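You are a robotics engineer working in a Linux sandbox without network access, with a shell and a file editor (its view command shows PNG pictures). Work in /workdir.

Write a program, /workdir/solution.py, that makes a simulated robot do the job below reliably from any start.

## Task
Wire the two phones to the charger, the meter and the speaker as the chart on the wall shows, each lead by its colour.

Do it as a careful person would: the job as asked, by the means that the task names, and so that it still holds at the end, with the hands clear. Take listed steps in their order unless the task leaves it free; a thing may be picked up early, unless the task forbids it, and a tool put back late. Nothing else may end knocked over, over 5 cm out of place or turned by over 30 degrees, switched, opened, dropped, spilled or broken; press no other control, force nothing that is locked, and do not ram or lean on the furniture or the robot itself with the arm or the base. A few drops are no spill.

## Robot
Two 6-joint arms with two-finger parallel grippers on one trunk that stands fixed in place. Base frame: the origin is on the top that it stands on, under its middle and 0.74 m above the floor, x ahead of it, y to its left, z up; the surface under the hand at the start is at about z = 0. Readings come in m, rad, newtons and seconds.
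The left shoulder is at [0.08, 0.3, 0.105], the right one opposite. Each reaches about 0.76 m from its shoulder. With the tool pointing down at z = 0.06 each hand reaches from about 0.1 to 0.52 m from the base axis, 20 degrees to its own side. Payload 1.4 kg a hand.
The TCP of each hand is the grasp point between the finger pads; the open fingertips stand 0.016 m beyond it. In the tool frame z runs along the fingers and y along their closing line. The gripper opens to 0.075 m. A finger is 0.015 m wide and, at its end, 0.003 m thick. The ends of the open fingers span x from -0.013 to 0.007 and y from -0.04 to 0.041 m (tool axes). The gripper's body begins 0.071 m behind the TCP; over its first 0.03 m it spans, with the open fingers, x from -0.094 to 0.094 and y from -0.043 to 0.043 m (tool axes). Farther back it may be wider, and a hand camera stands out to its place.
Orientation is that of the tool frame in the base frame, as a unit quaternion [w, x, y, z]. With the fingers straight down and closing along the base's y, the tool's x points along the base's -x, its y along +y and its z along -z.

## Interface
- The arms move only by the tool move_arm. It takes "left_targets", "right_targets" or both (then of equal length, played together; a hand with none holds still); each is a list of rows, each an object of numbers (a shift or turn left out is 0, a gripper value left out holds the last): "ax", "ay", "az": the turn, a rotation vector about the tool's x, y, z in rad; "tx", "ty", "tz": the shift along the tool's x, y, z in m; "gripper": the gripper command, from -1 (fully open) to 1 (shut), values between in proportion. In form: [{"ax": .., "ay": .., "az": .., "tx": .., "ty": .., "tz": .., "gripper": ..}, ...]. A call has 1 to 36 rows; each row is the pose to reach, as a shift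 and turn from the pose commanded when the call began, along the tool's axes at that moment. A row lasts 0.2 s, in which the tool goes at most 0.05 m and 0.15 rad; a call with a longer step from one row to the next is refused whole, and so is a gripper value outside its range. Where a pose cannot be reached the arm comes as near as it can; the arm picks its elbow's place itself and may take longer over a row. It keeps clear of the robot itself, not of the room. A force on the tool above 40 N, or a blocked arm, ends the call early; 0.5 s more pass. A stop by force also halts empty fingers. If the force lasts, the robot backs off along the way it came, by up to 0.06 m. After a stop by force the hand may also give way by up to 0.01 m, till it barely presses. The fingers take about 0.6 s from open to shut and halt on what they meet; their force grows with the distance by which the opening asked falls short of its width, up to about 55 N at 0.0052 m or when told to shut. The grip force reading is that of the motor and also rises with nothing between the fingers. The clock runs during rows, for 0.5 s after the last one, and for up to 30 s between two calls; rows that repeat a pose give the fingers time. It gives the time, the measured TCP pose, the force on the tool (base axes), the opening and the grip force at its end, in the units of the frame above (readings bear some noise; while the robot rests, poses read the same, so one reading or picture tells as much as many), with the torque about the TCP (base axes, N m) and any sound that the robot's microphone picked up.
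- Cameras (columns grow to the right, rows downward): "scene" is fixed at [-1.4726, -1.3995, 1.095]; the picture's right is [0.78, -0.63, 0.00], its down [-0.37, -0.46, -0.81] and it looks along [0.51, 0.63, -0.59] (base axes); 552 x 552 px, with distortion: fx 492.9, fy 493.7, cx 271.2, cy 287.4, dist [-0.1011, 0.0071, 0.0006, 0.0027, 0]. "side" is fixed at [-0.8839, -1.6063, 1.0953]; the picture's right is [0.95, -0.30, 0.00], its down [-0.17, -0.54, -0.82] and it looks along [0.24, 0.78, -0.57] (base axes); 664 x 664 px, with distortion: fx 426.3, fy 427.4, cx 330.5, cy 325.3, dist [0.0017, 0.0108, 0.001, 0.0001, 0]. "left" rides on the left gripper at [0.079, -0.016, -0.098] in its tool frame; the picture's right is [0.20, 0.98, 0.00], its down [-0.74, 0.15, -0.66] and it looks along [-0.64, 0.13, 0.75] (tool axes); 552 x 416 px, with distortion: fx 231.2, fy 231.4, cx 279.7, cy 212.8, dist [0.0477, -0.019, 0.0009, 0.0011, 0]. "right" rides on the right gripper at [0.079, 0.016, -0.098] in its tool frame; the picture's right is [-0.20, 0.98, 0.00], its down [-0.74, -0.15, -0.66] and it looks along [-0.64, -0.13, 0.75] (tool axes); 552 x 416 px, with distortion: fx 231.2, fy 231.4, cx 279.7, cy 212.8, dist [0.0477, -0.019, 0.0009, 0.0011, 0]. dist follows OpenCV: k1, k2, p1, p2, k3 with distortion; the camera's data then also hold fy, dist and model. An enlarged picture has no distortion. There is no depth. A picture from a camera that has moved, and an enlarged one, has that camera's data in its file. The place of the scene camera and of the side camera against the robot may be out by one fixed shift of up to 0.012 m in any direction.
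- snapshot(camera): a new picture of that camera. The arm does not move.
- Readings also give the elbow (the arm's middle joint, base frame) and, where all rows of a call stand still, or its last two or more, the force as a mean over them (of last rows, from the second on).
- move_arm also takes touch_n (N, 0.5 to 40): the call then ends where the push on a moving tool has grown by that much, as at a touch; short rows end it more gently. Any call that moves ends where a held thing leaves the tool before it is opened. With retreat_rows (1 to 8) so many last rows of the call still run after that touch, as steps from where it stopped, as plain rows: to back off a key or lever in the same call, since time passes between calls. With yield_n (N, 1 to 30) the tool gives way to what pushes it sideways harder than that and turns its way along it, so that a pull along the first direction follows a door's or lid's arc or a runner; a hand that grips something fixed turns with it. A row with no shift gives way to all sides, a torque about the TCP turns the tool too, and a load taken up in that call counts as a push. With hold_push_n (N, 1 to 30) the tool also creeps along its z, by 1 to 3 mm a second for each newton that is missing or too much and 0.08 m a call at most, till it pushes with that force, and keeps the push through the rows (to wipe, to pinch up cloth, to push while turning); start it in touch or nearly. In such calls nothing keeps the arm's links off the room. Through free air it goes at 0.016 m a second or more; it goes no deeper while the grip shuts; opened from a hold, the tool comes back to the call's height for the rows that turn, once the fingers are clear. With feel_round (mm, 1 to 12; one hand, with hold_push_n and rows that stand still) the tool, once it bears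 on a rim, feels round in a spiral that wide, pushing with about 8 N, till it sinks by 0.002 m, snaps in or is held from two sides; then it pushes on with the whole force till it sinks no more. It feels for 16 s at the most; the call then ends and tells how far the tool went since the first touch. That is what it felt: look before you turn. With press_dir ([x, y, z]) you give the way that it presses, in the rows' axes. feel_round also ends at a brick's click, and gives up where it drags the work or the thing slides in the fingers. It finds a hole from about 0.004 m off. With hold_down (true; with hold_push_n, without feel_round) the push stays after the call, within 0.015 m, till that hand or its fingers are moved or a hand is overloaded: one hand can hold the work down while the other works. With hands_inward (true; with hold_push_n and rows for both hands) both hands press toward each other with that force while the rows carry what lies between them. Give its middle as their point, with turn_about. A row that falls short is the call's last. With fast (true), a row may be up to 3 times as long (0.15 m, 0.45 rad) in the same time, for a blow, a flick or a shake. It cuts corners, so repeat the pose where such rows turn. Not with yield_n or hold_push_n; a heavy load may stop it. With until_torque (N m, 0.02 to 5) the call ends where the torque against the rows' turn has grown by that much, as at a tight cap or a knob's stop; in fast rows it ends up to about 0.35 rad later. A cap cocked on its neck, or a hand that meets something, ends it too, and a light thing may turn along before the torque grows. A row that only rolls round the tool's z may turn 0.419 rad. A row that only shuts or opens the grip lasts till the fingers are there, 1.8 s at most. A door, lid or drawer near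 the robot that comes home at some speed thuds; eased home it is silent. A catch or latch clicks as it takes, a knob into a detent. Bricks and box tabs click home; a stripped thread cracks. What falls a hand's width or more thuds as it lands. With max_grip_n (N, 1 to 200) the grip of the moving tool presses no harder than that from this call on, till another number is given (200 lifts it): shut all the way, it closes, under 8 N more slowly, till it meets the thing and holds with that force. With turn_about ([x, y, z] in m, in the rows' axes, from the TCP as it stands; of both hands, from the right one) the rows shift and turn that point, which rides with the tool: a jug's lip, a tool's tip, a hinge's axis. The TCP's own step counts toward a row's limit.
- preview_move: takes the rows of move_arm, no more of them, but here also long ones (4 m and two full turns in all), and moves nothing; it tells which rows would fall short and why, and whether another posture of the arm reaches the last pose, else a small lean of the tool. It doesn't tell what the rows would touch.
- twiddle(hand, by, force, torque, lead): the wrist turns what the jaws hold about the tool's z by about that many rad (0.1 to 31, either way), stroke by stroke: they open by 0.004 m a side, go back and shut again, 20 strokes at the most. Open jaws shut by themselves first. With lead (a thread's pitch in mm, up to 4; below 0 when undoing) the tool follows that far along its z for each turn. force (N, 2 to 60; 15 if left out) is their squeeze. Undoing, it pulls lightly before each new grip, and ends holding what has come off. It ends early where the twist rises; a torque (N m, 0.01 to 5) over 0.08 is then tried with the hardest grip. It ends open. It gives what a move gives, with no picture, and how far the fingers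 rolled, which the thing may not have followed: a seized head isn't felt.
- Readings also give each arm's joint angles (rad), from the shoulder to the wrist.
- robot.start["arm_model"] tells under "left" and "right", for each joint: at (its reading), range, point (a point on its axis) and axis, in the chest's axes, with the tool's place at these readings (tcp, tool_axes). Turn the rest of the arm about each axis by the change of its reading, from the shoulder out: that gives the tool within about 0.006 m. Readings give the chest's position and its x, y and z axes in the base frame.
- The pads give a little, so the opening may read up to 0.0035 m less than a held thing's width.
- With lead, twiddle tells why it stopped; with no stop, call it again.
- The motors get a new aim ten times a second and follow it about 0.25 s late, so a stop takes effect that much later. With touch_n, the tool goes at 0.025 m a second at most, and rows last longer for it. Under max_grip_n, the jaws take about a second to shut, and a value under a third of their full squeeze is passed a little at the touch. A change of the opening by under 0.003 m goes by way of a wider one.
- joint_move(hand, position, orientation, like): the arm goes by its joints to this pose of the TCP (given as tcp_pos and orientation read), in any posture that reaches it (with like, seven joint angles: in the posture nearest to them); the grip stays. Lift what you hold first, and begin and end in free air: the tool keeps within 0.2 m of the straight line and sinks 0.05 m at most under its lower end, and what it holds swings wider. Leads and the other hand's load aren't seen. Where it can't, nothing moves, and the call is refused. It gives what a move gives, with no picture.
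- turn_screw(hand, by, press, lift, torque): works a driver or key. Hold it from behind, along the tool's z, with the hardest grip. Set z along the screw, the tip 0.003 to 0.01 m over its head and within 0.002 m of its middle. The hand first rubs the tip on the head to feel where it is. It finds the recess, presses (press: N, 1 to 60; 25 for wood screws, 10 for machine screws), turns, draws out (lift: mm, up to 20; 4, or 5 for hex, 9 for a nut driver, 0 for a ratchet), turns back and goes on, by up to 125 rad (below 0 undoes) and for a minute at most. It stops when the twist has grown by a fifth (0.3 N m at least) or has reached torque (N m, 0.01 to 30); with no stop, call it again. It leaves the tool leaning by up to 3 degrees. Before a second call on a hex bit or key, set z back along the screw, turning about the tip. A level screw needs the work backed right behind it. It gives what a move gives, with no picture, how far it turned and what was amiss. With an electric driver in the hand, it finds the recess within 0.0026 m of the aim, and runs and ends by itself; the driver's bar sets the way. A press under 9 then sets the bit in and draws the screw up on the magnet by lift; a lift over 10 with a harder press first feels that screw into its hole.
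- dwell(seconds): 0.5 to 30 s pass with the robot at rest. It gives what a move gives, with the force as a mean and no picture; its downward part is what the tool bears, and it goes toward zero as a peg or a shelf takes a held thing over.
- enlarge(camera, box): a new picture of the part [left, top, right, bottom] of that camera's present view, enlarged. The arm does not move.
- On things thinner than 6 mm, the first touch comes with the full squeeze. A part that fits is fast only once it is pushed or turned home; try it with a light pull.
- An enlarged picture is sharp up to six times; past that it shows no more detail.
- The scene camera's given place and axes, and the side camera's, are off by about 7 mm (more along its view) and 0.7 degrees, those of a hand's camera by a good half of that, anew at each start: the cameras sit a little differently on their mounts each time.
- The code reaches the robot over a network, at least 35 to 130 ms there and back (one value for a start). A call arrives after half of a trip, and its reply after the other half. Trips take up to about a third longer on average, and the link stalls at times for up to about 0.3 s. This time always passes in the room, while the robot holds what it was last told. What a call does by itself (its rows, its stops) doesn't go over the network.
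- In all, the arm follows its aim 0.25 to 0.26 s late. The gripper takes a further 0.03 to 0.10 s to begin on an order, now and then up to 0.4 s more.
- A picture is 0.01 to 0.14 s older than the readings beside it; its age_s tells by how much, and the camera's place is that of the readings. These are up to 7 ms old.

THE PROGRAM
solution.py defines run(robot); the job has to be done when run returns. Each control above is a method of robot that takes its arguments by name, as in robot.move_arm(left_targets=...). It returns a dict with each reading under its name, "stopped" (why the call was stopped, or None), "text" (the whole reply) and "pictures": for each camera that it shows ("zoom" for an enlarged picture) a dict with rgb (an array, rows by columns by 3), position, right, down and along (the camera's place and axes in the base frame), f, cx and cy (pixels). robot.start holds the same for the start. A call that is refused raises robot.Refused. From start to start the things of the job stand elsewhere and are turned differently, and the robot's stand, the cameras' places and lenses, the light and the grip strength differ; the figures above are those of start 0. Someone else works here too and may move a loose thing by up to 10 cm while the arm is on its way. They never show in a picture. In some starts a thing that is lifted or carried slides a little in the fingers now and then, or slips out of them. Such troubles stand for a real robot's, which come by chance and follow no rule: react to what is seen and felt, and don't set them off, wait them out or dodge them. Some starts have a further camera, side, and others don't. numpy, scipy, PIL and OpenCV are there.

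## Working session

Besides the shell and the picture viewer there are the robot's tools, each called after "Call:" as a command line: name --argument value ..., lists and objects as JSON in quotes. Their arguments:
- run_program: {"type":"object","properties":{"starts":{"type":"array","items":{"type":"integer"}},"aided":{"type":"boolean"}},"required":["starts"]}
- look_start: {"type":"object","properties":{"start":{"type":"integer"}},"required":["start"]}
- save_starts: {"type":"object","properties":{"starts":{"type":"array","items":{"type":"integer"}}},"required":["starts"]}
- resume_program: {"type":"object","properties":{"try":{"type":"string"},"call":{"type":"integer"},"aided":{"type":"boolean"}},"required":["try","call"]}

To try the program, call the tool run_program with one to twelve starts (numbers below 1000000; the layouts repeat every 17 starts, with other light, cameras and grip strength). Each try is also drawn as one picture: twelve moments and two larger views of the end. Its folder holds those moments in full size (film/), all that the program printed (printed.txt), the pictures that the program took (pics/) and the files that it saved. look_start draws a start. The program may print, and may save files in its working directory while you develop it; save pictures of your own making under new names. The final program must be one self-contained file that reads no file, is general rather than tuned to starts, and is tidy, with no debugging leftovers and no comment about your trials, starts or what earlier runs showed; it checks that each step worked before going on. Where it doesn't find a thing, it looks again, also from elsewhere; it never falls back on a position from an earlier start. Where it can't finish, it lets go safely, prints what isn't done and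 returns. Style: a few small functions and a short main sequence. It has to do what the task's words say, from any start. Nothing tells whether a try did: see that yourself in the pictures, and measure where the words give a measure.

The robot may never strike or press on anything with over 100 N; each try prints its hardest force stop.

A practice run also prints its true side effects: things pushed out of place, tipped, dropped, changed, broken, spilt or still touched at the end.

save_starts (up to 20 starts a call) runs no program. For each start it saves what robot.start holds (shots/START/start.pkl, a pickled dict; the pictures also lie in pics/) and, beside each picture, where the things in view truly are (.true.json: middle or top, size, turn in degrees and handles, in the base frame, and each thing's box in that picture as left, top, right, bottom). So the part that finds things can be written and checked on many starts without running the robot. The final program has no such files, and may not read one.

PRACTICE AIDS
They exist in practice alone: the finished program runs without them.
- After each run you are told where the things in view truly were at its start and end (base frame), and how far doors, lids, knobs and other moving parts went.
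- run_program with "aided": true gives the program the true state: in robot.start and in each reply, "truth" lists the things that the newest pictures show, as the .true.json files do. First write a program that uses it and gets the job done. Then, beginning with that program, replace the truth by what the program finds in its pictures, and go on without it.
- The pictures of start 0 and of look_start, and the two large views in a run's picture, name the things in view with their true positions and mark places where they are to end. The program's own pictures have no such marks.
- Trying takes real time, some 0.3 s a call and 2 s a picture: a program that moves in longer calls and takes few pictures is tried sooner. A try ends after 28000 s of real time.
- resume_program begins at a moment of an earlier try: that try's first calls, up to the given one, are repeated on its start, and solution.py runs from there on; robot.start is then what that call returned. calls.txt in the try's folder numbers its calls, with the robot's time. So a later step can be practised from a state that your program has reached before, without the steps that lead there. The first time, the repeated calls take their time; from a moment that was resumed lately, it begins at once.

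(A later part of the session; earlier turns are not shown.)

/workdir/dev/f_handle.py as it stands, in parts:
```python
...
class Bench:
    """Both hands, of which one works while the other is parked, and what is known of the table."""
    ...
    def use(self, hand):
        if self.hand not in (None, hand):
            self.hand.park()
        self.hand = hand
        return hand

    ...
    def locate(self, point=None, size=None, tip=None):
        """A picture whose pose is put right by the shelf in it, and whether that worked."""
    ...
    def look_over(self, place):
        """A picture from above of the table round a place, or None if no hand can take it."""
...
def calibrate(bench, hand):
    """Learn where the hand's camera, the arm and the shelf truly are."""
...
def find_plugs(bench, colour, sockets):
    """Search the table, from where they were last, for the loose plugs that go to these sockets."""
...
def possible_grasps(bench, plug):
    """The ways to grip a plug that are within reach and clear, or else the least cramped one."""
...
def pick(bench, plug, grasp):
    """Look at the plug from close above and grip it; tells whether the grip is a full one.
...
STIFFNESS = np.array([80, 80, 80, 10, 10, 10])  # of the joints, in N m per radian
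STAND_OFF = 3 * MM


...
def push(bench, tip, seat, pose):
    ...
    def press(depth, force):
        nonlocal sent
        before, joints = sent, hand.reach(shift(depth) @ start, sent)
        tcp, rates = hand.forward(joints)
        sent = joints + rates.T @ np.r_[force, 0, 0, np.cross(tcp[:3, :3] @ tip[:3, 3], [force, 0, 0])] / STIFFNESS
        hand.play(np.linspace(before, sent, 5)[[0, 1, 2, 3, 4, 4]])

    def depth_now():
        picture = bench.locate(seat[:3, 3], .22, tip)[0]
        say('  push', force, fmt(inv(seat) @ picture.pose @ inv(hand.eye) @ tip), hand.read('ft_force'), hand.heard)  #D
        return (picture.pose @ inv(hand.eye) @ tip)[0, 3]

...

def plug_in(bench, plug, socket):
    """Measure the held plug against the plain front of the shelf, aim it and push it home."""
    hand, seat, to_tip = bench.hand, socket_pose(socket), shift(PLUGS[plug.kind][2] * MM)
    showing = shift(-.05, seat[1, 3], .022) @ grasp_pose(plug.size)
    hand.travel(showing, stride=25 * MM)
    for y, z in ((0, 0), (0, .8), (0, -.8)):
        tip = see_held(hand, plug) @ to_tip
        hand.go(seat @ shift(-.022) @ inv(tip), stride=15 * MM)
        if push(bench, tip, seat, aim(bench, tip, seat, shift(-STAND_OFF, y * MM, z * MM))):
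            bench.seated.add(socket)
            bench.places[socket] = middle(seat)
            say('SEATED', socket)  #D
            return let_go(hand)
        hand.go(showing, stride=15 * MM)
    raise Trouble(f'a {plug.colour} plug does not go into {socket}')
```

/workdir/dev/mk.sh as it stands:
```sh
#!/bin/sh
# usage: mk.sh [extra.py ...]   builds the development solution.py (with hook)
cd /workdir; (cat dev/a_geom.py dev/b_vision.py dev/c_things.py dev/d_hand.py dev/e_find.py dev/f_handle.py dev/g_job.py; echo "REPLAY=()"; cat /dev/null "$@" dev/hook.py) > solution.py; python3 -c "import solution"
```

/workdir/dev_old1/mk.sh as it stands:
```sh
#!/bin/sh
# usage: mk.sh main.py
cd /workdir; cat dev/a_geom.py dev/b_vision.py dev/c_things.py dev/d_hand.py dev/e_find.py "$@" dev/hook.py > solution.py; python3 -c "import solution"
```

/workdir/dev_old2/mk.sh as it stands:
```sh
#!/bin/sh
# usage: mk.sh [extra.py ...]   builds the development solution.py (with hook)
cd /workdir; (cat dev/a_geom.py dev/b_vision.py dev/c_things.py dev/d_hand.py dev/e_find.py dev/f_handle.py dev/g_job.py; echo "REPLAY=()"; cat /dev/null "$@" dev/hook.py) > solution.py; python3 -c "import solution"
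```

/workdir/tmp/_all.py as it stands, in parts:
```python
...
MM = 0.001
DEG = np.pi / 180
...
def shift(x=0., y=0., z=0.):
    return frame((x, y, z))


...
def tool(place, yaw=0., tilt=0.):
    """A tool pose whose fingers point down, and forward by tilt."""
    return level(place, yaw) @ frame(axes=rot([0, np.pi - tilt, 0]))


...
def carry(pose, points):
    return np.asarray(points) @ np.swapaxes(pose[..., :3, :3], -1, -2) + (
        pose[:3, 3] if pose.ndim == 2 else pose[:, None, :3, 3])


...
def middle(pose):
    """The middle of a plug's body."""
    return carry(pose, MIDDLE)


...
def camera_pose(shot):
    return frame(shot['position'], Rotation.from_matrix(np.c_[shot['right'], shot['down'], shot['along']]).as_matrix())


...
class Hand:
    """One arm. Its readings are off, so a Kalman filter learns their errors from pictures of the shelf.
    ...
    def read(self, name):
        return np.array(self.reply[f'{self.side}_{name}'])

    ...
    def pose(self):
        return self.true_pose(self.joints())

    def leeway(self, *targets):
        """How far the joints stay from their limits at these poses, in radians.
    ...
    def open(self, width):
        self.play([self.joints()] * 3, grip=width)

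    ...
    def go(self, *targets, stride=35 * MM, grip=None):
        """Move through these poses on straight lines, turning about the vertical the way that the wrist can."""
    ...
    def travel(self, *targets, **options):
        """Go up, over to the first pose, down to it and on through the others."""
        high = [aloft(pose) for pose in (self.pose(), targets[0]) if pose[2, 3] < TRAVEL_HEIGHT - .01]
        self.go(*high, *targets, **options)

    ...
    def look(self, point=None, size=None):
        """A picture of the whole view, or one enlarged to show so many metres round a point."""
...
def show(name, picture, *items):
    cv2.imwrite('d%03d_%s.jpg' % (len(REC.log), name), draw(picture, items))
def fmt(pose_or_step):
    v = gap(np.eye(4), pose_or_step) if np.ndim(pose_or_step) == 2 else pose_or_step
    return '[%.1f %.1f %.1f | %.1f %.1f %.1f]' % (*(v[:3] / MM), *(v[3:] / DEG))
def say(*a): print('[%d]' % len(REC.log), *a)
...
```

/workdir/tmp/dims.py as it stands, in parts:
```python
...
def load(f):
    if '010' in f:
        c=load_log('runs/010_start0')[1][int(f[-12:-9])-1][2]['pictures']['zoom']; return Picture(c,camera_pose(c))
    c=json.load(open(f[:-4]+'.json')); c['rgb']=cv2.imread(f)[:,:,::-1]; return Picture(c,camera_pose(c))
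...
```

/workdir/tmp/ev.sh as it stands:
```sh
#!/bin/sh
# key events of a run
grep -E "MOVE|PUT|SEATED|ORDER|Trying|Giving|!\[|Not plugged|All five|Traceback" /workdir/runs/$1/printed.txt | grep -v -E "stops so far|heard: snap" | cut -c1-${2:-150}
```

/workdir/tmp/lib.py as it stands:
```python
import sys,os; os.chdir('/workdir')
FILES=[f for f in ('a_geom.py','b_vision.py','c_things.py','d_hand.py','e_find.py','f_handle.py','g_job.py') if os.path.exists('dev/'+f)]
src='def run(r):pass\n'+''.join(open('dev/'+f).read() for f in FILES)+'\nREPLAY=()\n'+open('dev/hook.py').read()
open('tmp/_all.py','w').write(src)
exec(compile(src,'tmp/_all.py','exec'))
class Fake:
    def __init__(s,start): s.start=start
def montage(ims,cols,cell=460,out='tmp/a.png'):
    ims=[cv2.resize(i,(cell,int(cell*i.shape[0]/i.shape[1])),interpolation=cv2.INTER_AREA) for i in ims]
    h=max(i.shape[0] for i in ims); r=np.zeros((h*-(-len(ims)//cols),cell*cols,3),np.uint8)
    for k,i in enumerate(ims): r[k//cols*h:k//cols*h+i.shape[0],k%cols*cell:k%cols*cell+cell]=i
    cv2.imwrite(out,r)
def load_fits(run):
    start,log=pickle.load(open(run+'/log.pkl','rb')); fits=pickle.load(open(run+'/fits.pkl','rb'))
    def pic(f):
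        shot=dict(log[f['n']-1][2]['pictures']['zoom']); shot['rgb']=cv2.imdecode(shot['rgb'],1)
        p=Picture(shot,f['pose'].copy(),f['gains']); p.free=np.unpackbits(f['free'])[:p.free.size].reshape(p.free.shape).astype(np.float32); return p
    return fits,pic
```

View /workdir/tmp/top1.png

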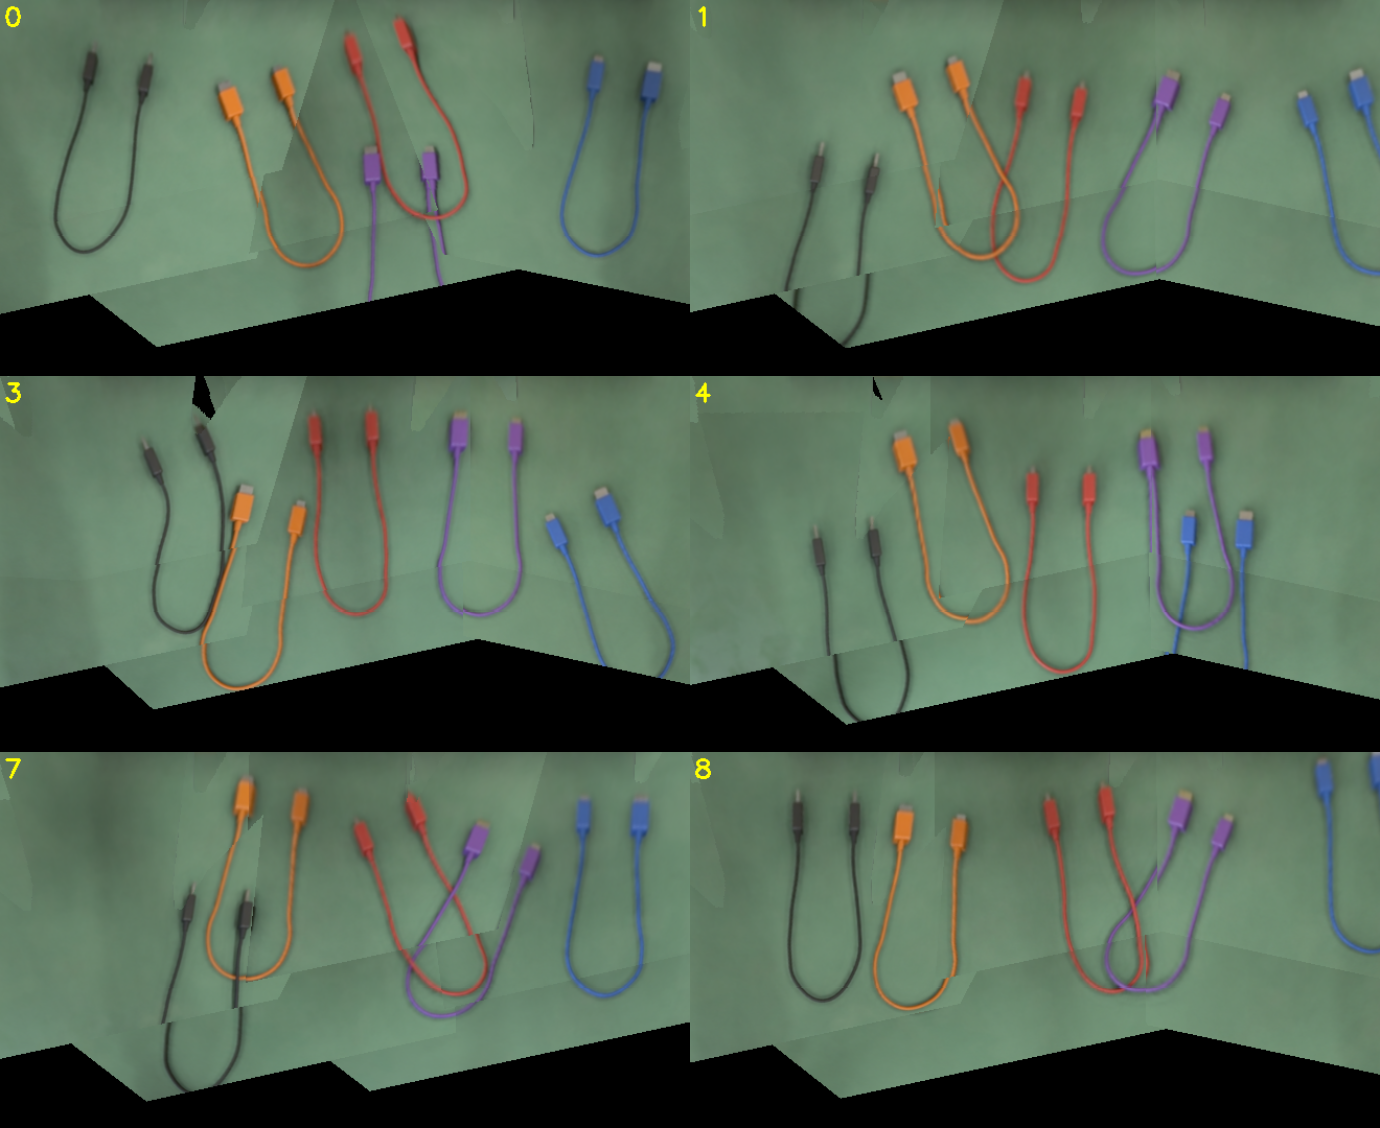

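View /workdir/tmp/top2.png

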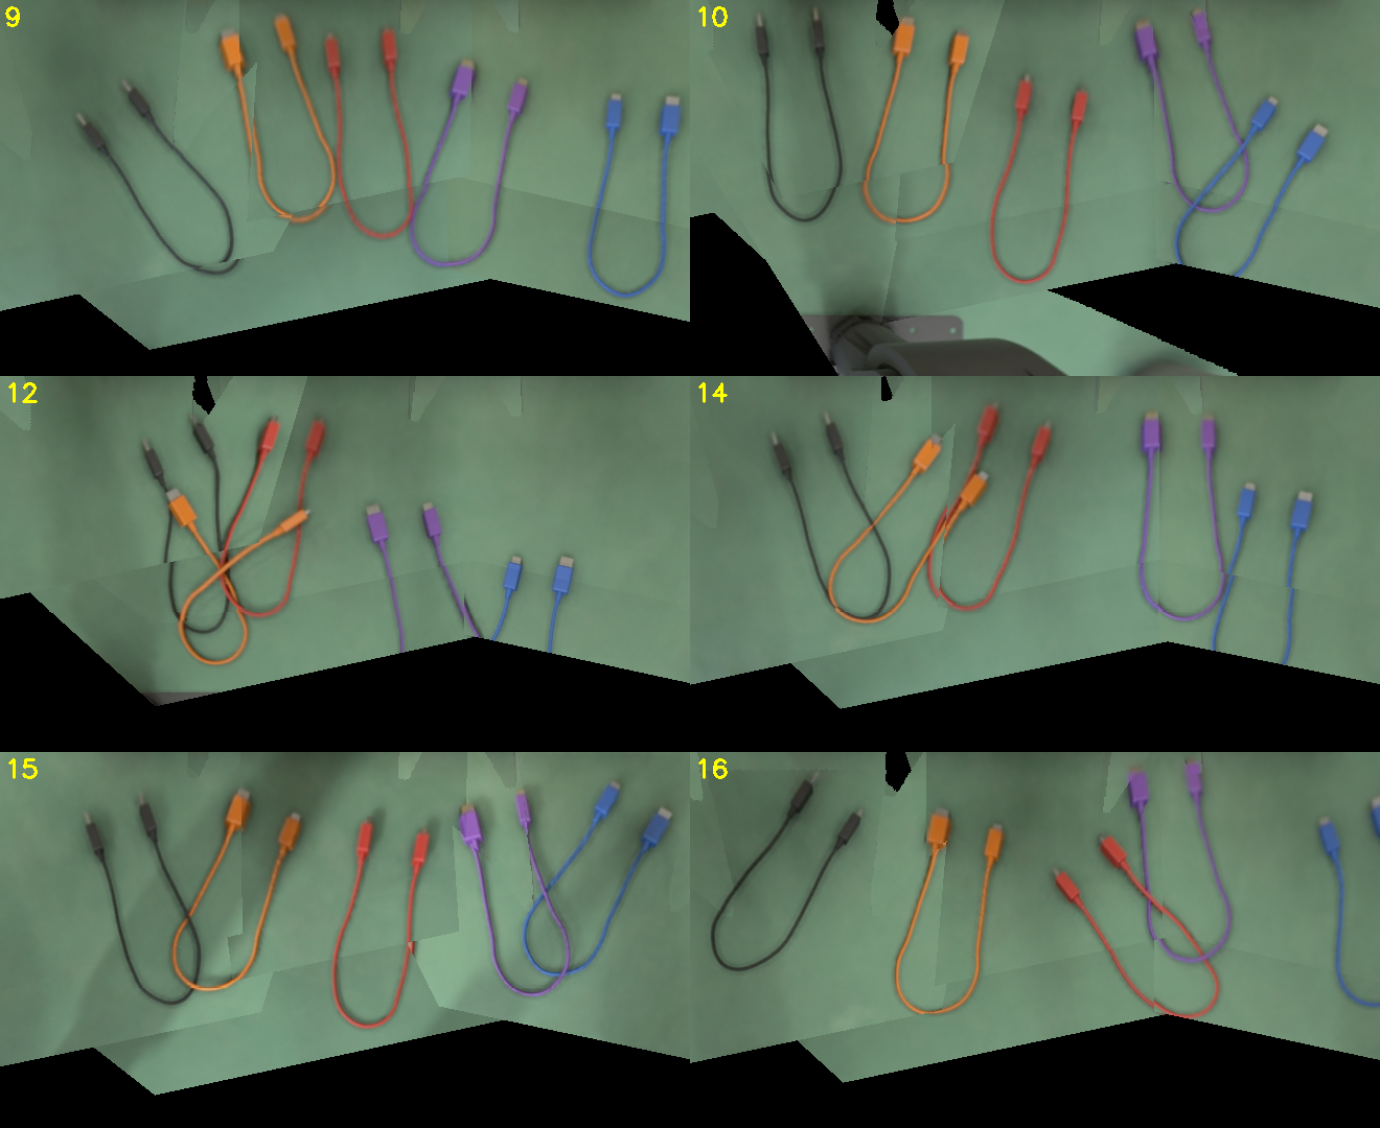

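```bash
cd /workdir && cat > tmp/hi.py <<'E'
exec(open('/workdir/tmp/lib.py').read())
start=pickle.load(open('shots/0/start.pkl','rb'))
h=Hand(Fake(start),'right'); h.errors[18:]=[.464,.1,0]
print(h.limits, h.zero)
for z in (.2,.3,.38,.46,.52):
  for x,y in ((-.14,-.1),(-.14,-.3),(-.14,.1)):
    row=[]
    for yaw in (-90,-60,-30,0,30,60,90):
        ok=[t for t in range(20,125,10) if h.leeway(tool((x,y,z),yaw*DEG,t*DEG))>.08]
        row.append('%d:%s'%(yaw,'%d-%d'%(min(ok),max(ok)) if ok else '-'))
    print(z,x,y,' '.join(row))
E
python3 tmp/hi.py; ls runs/014_start4 | head -30; ls runs/014_start4/film; sh tmp/ev.sh 014_start4
```

```text
[[-2.58  3.02]
 [-1.54  2.06]
 [ 0.03  3.05]
 [-1.54  1.54]
 [ 0.03  3.11]
 [-2.06  2.06]] [0.01 0.46 1.29 1.42 1.57 0.  ]
0.2 -0.14 -0.1 -90:- -60:- -30:- 0:30-90 30:20-100 60:20-100 90:30-100
0.2 -0.14 -0.3 -90:- -60:- -30:20-80 0:20-90 30:20-90 60:20-90 90:-
0.2 -0.14 0.1 -90:- -60:- -30:- 0:80-100 30:50-110 60:50-110 90:50-110
0.3 -0.14 -0.1 -90:- -60:- -30:- 0:50-100 30:40-110 60:40-120 90:50-100
0.3 -0.14 -0.3 -90:- -60:- -30:60-80 0:40-120 30:40-120 60:50-100 90:-
0.3 -0.14 0.1 -90:- -60:- -30:- 0:90-100 30:70-120 60:60-120 90:70-120
0.38 -0.14 -0.1 -90:- -60:- -30:- 0:70-110 30:60-120 60:60-120 90:70-110
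0.38 -0.14 -0.3 -90:- -60:- -30:80-80 0:60-120 30:50-120 60:70-110 90:-
0.38 -0.14 0.1 -90:- -60:- -30:- 0:100-110 30:80-120 60:80-120 90:80-120
0.46 -0.14 -0.1 -90:- -60:- -30:- 0:90-120 30:70-120 60:70-120 90:80-120
0.46 -0.14 -0.3 -90:- -60:- -30:- 0:70-120 30:70-120 60:80-120 90:-
0.46 -0.14 0.1 -90:- -60:- -30:- 0:- 30:100-120 60:90-120 90:100-120
0.52 -0.14 -0.1 -90:- -60:- -30:- 0:90-120 30:90-120 60:90-120 90:90-120
0.52 -0.14 -0.3 -90:- -60:- -30:110-110 0:80-120 30:80-120 60:90-120 90:-
0.52 -0.14 0.1 -90:- -60:- -30:- 0:- 30:110-120 60:100-120 90:110-120
calls.txt
d031_chart.jpg
d033_over.jpg
d035_over.jpg
d038_over.jpg
d040_over.jpg
d041_examine.jpg
d042_examine.jpg
d044_over.jpg
d046_plug.jpg
d050_shut.jpg
d057_over.jpg
d058_examine.jpg
d059_examine.jpg
d061_over.jpg
d062_examine.jpg
d063_examine.jpg
d065_plug.jpg
d069_shut.jpg
d072_held.jpg
d087_held.jpg
d102_held.jpg
d125_over.jpg
d126_examine.jpg
d128_plug.jpg
d132_shut.jpg
d135_held.jpg
d162_over.jpg
d163_examine.jpg
d164_examine.jpg
00_0s.png
01_37s.png
02_63s.png
03_98s.png
04_140s.png
05_199s.png
06_249s.png
07_345s.png
08_477s.png
09_627s.png
10_696s.png
11_792s.png
[38] ORDER ['purple', 'orange', 'black', 'red', 'blue']
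[44] MOVE blue charger 1 (16, 9) [-154.0 -211.4 3.2 | -0.2 1.4 -4.0] False right 40 0 59.2
[51] PUT [-210. -240.    4.] 0 0.052
[63] MOVE purple pink phone USB (13, 8) [-70.3 -171.4 3.7 | -0.9 0.9 6.2] True right 40 0 78.0
[121] SEATED pink phone USB
[126] MOVE purple meter OUT (16, 9) [-76.1 -116.1 4.6 | -1.0 1.2 11.9] True right 40 0 141.7
[158] SEATED meter OUT
[166] MOVE blue white phone USB (13, 8) [-151.5 -158.1 4.3 | -0.4 2.3 -1.9] False right 40 0 184.5
[173] PUT [-210. -190.    4.] 0 0.056
[186] MOVE orange meter IN (13, 8) [-63.9 65.8 4.2 | -0.5 0.3 15.8] True left 40 0 207.4
[249] PUT [-100. -150.    4.] 0 0.006
Trying again: a orange plug does not go into meter IN
[262] MOVE orange charger 2 (16, 9) [-85.6 79.9 3.6 | -3.0 -0.8 50.3] True right 40 0 291.2
  ![265] stopped in row 4 (right hand): the force on the tool passed its limit at 40 N (the readings are from after the stop); the commanded pose is n
Trying again: stopped in row 4 (right hand): the force on the tool passed its limit at 40 N (the readings are from after the stop); the commanded pose
[272] MOVE orange charger 2 (16, 9) [-86.0 79.8 4.0 | -2.5 0.3 50.0] True left 40 0 305.6
[298] SEATED charger 2
[304] MOVE orange meter IN (13, 8) [-70.7 -166.0 3.5 | 0.7 0.0 -26.7] True right 40 0 345.2
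[330] SEATED meter IN
[337] MOVE black white phone jack (10, 10) [-164.8 144.6 5.1 | -0.7 -0.1 9.0] True left 40 0 382.7
[361] SEATED white phone jack
[366] MOVE black speaker AUX (10, 10) [-167.4 217.4 4.5 | 1.4 3.4 71.6] True left 40 0 413.8
[390] SEATED speaker AUX
[398] MOVE red speaker 5 V (11, 11) [-112.5 -8.4 5.4 | -1.5 1.5 -0.0] False left 40 0 450.5
[405] PUT [-100.  190.    4.] 0 0.006
[415] MOVE red charger 5 V (11, 11) [-114.5 -53.3 4.2 | -0.3 -0.3 -59.2] True left 40 0 471.7
[445] SEATED charger 5 V
[450] MOVE red speaker 5 V (11, 11) [-85.7 198.5 4.8 | -0.1 0.4 31.8] True left 40 0 512.9
[478] SEATED speaker 5 V
[487] MOVE blue white phone USB (13, 8) [-195.8 -191.9 2.5 | -0.7 2.0 -3.7] False left 40 0 548.5
[495] PUT [-100.  -40.    4.] 0 0.11
[509] MOVE blue charger 1 (16, 9) [-189.9 -261.5 1.3 | -2.7 0.0 -70.3] False right 22 0 586.8
[517] PUT [-210.  -70.    4.] 0 0.114
[525] MOVE blue white phone USB (13, 8) [-125.5 -40.0 3.1 | 0.3 0.0 -15.7] True left 40 0 594.0
[585] PUT [-210.   70.    4.] 0 0.11
Trying again: a blue plug does not go into white phone USB
[595] MOVE blue charger 1 (16, 9) [-181.7 -90.7 3.6 | 2.1 0.2 -68.3] True left 40 0 689.7
[619] SEATED charger 1
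[626] MOVE blue white phone USB (13, 8) [-172.9 100.7 3.4 | -3.0 0.5 61.8] False left 22 0 726.8
[633] PUT [-220.  110.    4.] 0 0.127
[640] MOVE blue white phone USB (13, 8) [-198.6 126.8 3.3 | -7.4 -3.1 48.6] True left 40 0 746.0
[666] SEATED white phone USB
All five leads are plugged in.
```

```bash
cd /workdir && cat > dev/x7.py <<'E'
def watch(bench, name):
    other = bench.hands[1]
    show(name + 'L', other.look())
    r = other.robot.enlarge(camera='scene', box=WATCH)['pictures']['zoom']
    cv2.imwrite('d%03d_%sS.jpg' % (len(REC.log), name), r['rgb'][:, :, ::-1])
    say(name, fmt(bench.hands[0].pose()), bench.hands[0].read('ft_force'))
def run(robot):
    global WATCH
    bench = Bench(robot)
    for hand in bench.hands: calibrate(bench, hand)
    right, left = bench.hands
    cam = robot.start['pictures']['scene']
    p = carry(inv(camera_pose(cam)), np.array([-.14, -.15, .2]) + right.errors[18:]); u = np.array([cam['cx'], cam['cy']]) + cam['f'] * p[:2] / p[2]
    WATCH = [int(v) for v in (*(u - 75), *(u + 75))]
    bench.places.update(dict.fromkeys(['meter OUT', 'pink phone USB'], np.array([-.13, -.03 - right.errors[19] , 0])))
    bench.use(right)
    plugs = find_plugs(bench, 'purple', ['meter OUT', 'pink phone USB'])
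    bench.use(right)
    for x, y, z, yaw, tilt in ((-.14, .3, .3, -80, 110), (-.14, .33, .3, -70, 110), (-.1, .36, .3, -60, 100), (-.1, .42, .3, -60, 100)):
        if left.leeway(tool((x, y, z), yaw * DEG, tilt * DEG)) > .05:
            left.travel(tool((x, y, z), yaw * DEG, tilt * DEG)); break
    plug = plugs['meter OUT']
    grasp = [g for g in possible_grasps(bench, plug) if g.hand is right][0]
    watch(bench, 'a')
    pick(bench, plug, grasp)
    x, y = middle(plug.pose)[:2]
    for z, tilt in ((.12, 40), (.22, 50), (.3, 65), (.38, 80), (.44, 90), (.5, 95)):
        right.go(tool((-.14, y, z), 20 * DEG, tilt * DEG), stride=20 * MM); watch(bench, 'up')
    right.go(tool((-.1, -.25, .48), 75 * DEG, 90 * DEG), stride=20 * MM); watch(bench, 'over')
    for x, y, z, yaw, tilt in ((-.1, -.25, .41, 75, 80), (-.12, -.19, .35, 80, 70), (-.15, -.13, .27, 80, 55), (-.18, -.09, .15, 70, 40), (-.13, -.16, .08, 30, 40), (-.05, -.186, .05, 0, 40)):
        right.go(tool((x, y, z), yaw * DEG, tilt * DEG), stride=15 * MM); watch(bench, 'down')
    plug_in(bench, plug, 'meter OUT')
    for x, y in ((-.13, -.23), (-.13, -.02)): bench.look_over([x, y])
E
python3 - <<'E'
import re
p='/workdir/dev/f_handle.py'; s=open(p).read()
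old=s[s.index("    def depth_now():"):s.index("def plug_in(")]
new='''    def tip_now():
        place = (inv(seat) @ bench.locate(seat[:3, 3], .22, tip)[0].pose @ inv(hand.eye) @ tip)[:3, 3]
        say('  push', force, fmt(shift(*place)), hand.read('ft_force'), hand.heard)  #D
        return place

    depth = 0
    for force in (0, 2, 4.5, 7, 10, 13, 16, 20):
        press(np.clip(depth, 0, .014) + 2 * MM, force)
        depth, *aside = tip_now() - [0, 0, AIM_HIGH]
        if 'snap' in hand.heard:
            press(depth, 0)
            return True
        if force > 4 and depth < 2 * MM and (np.abs(aside).max() > 2.2 * MM or force > 12):
            break
    for force in (0, -4, -8, -12):
        press(-10 * MM, force)
        if tip_now()[0] < -4 * MM:
            break
    press(-20 * MM, 0)
    return False


'''
s=s.replace(old,new)
s=s.replace("STAND_OFF = 3 * MM\n","STAND_OFF, AIM_HIGH = 3 * MM, .6 * MM\n")
s=s.replace("for y, z in ((0, 0), (0, .8), (0, -.8)):","for lift in (0, .6 * MM, 0):").replace("shift(-STAND_OFF, y * MM, z * MM)","shift(-STAND_OFF, 0, AIM_HIGH + lift)")
open(p,'w').write(s)
E
sh dev/mk.sh dev/x7.py
```

```text
(no output)
```

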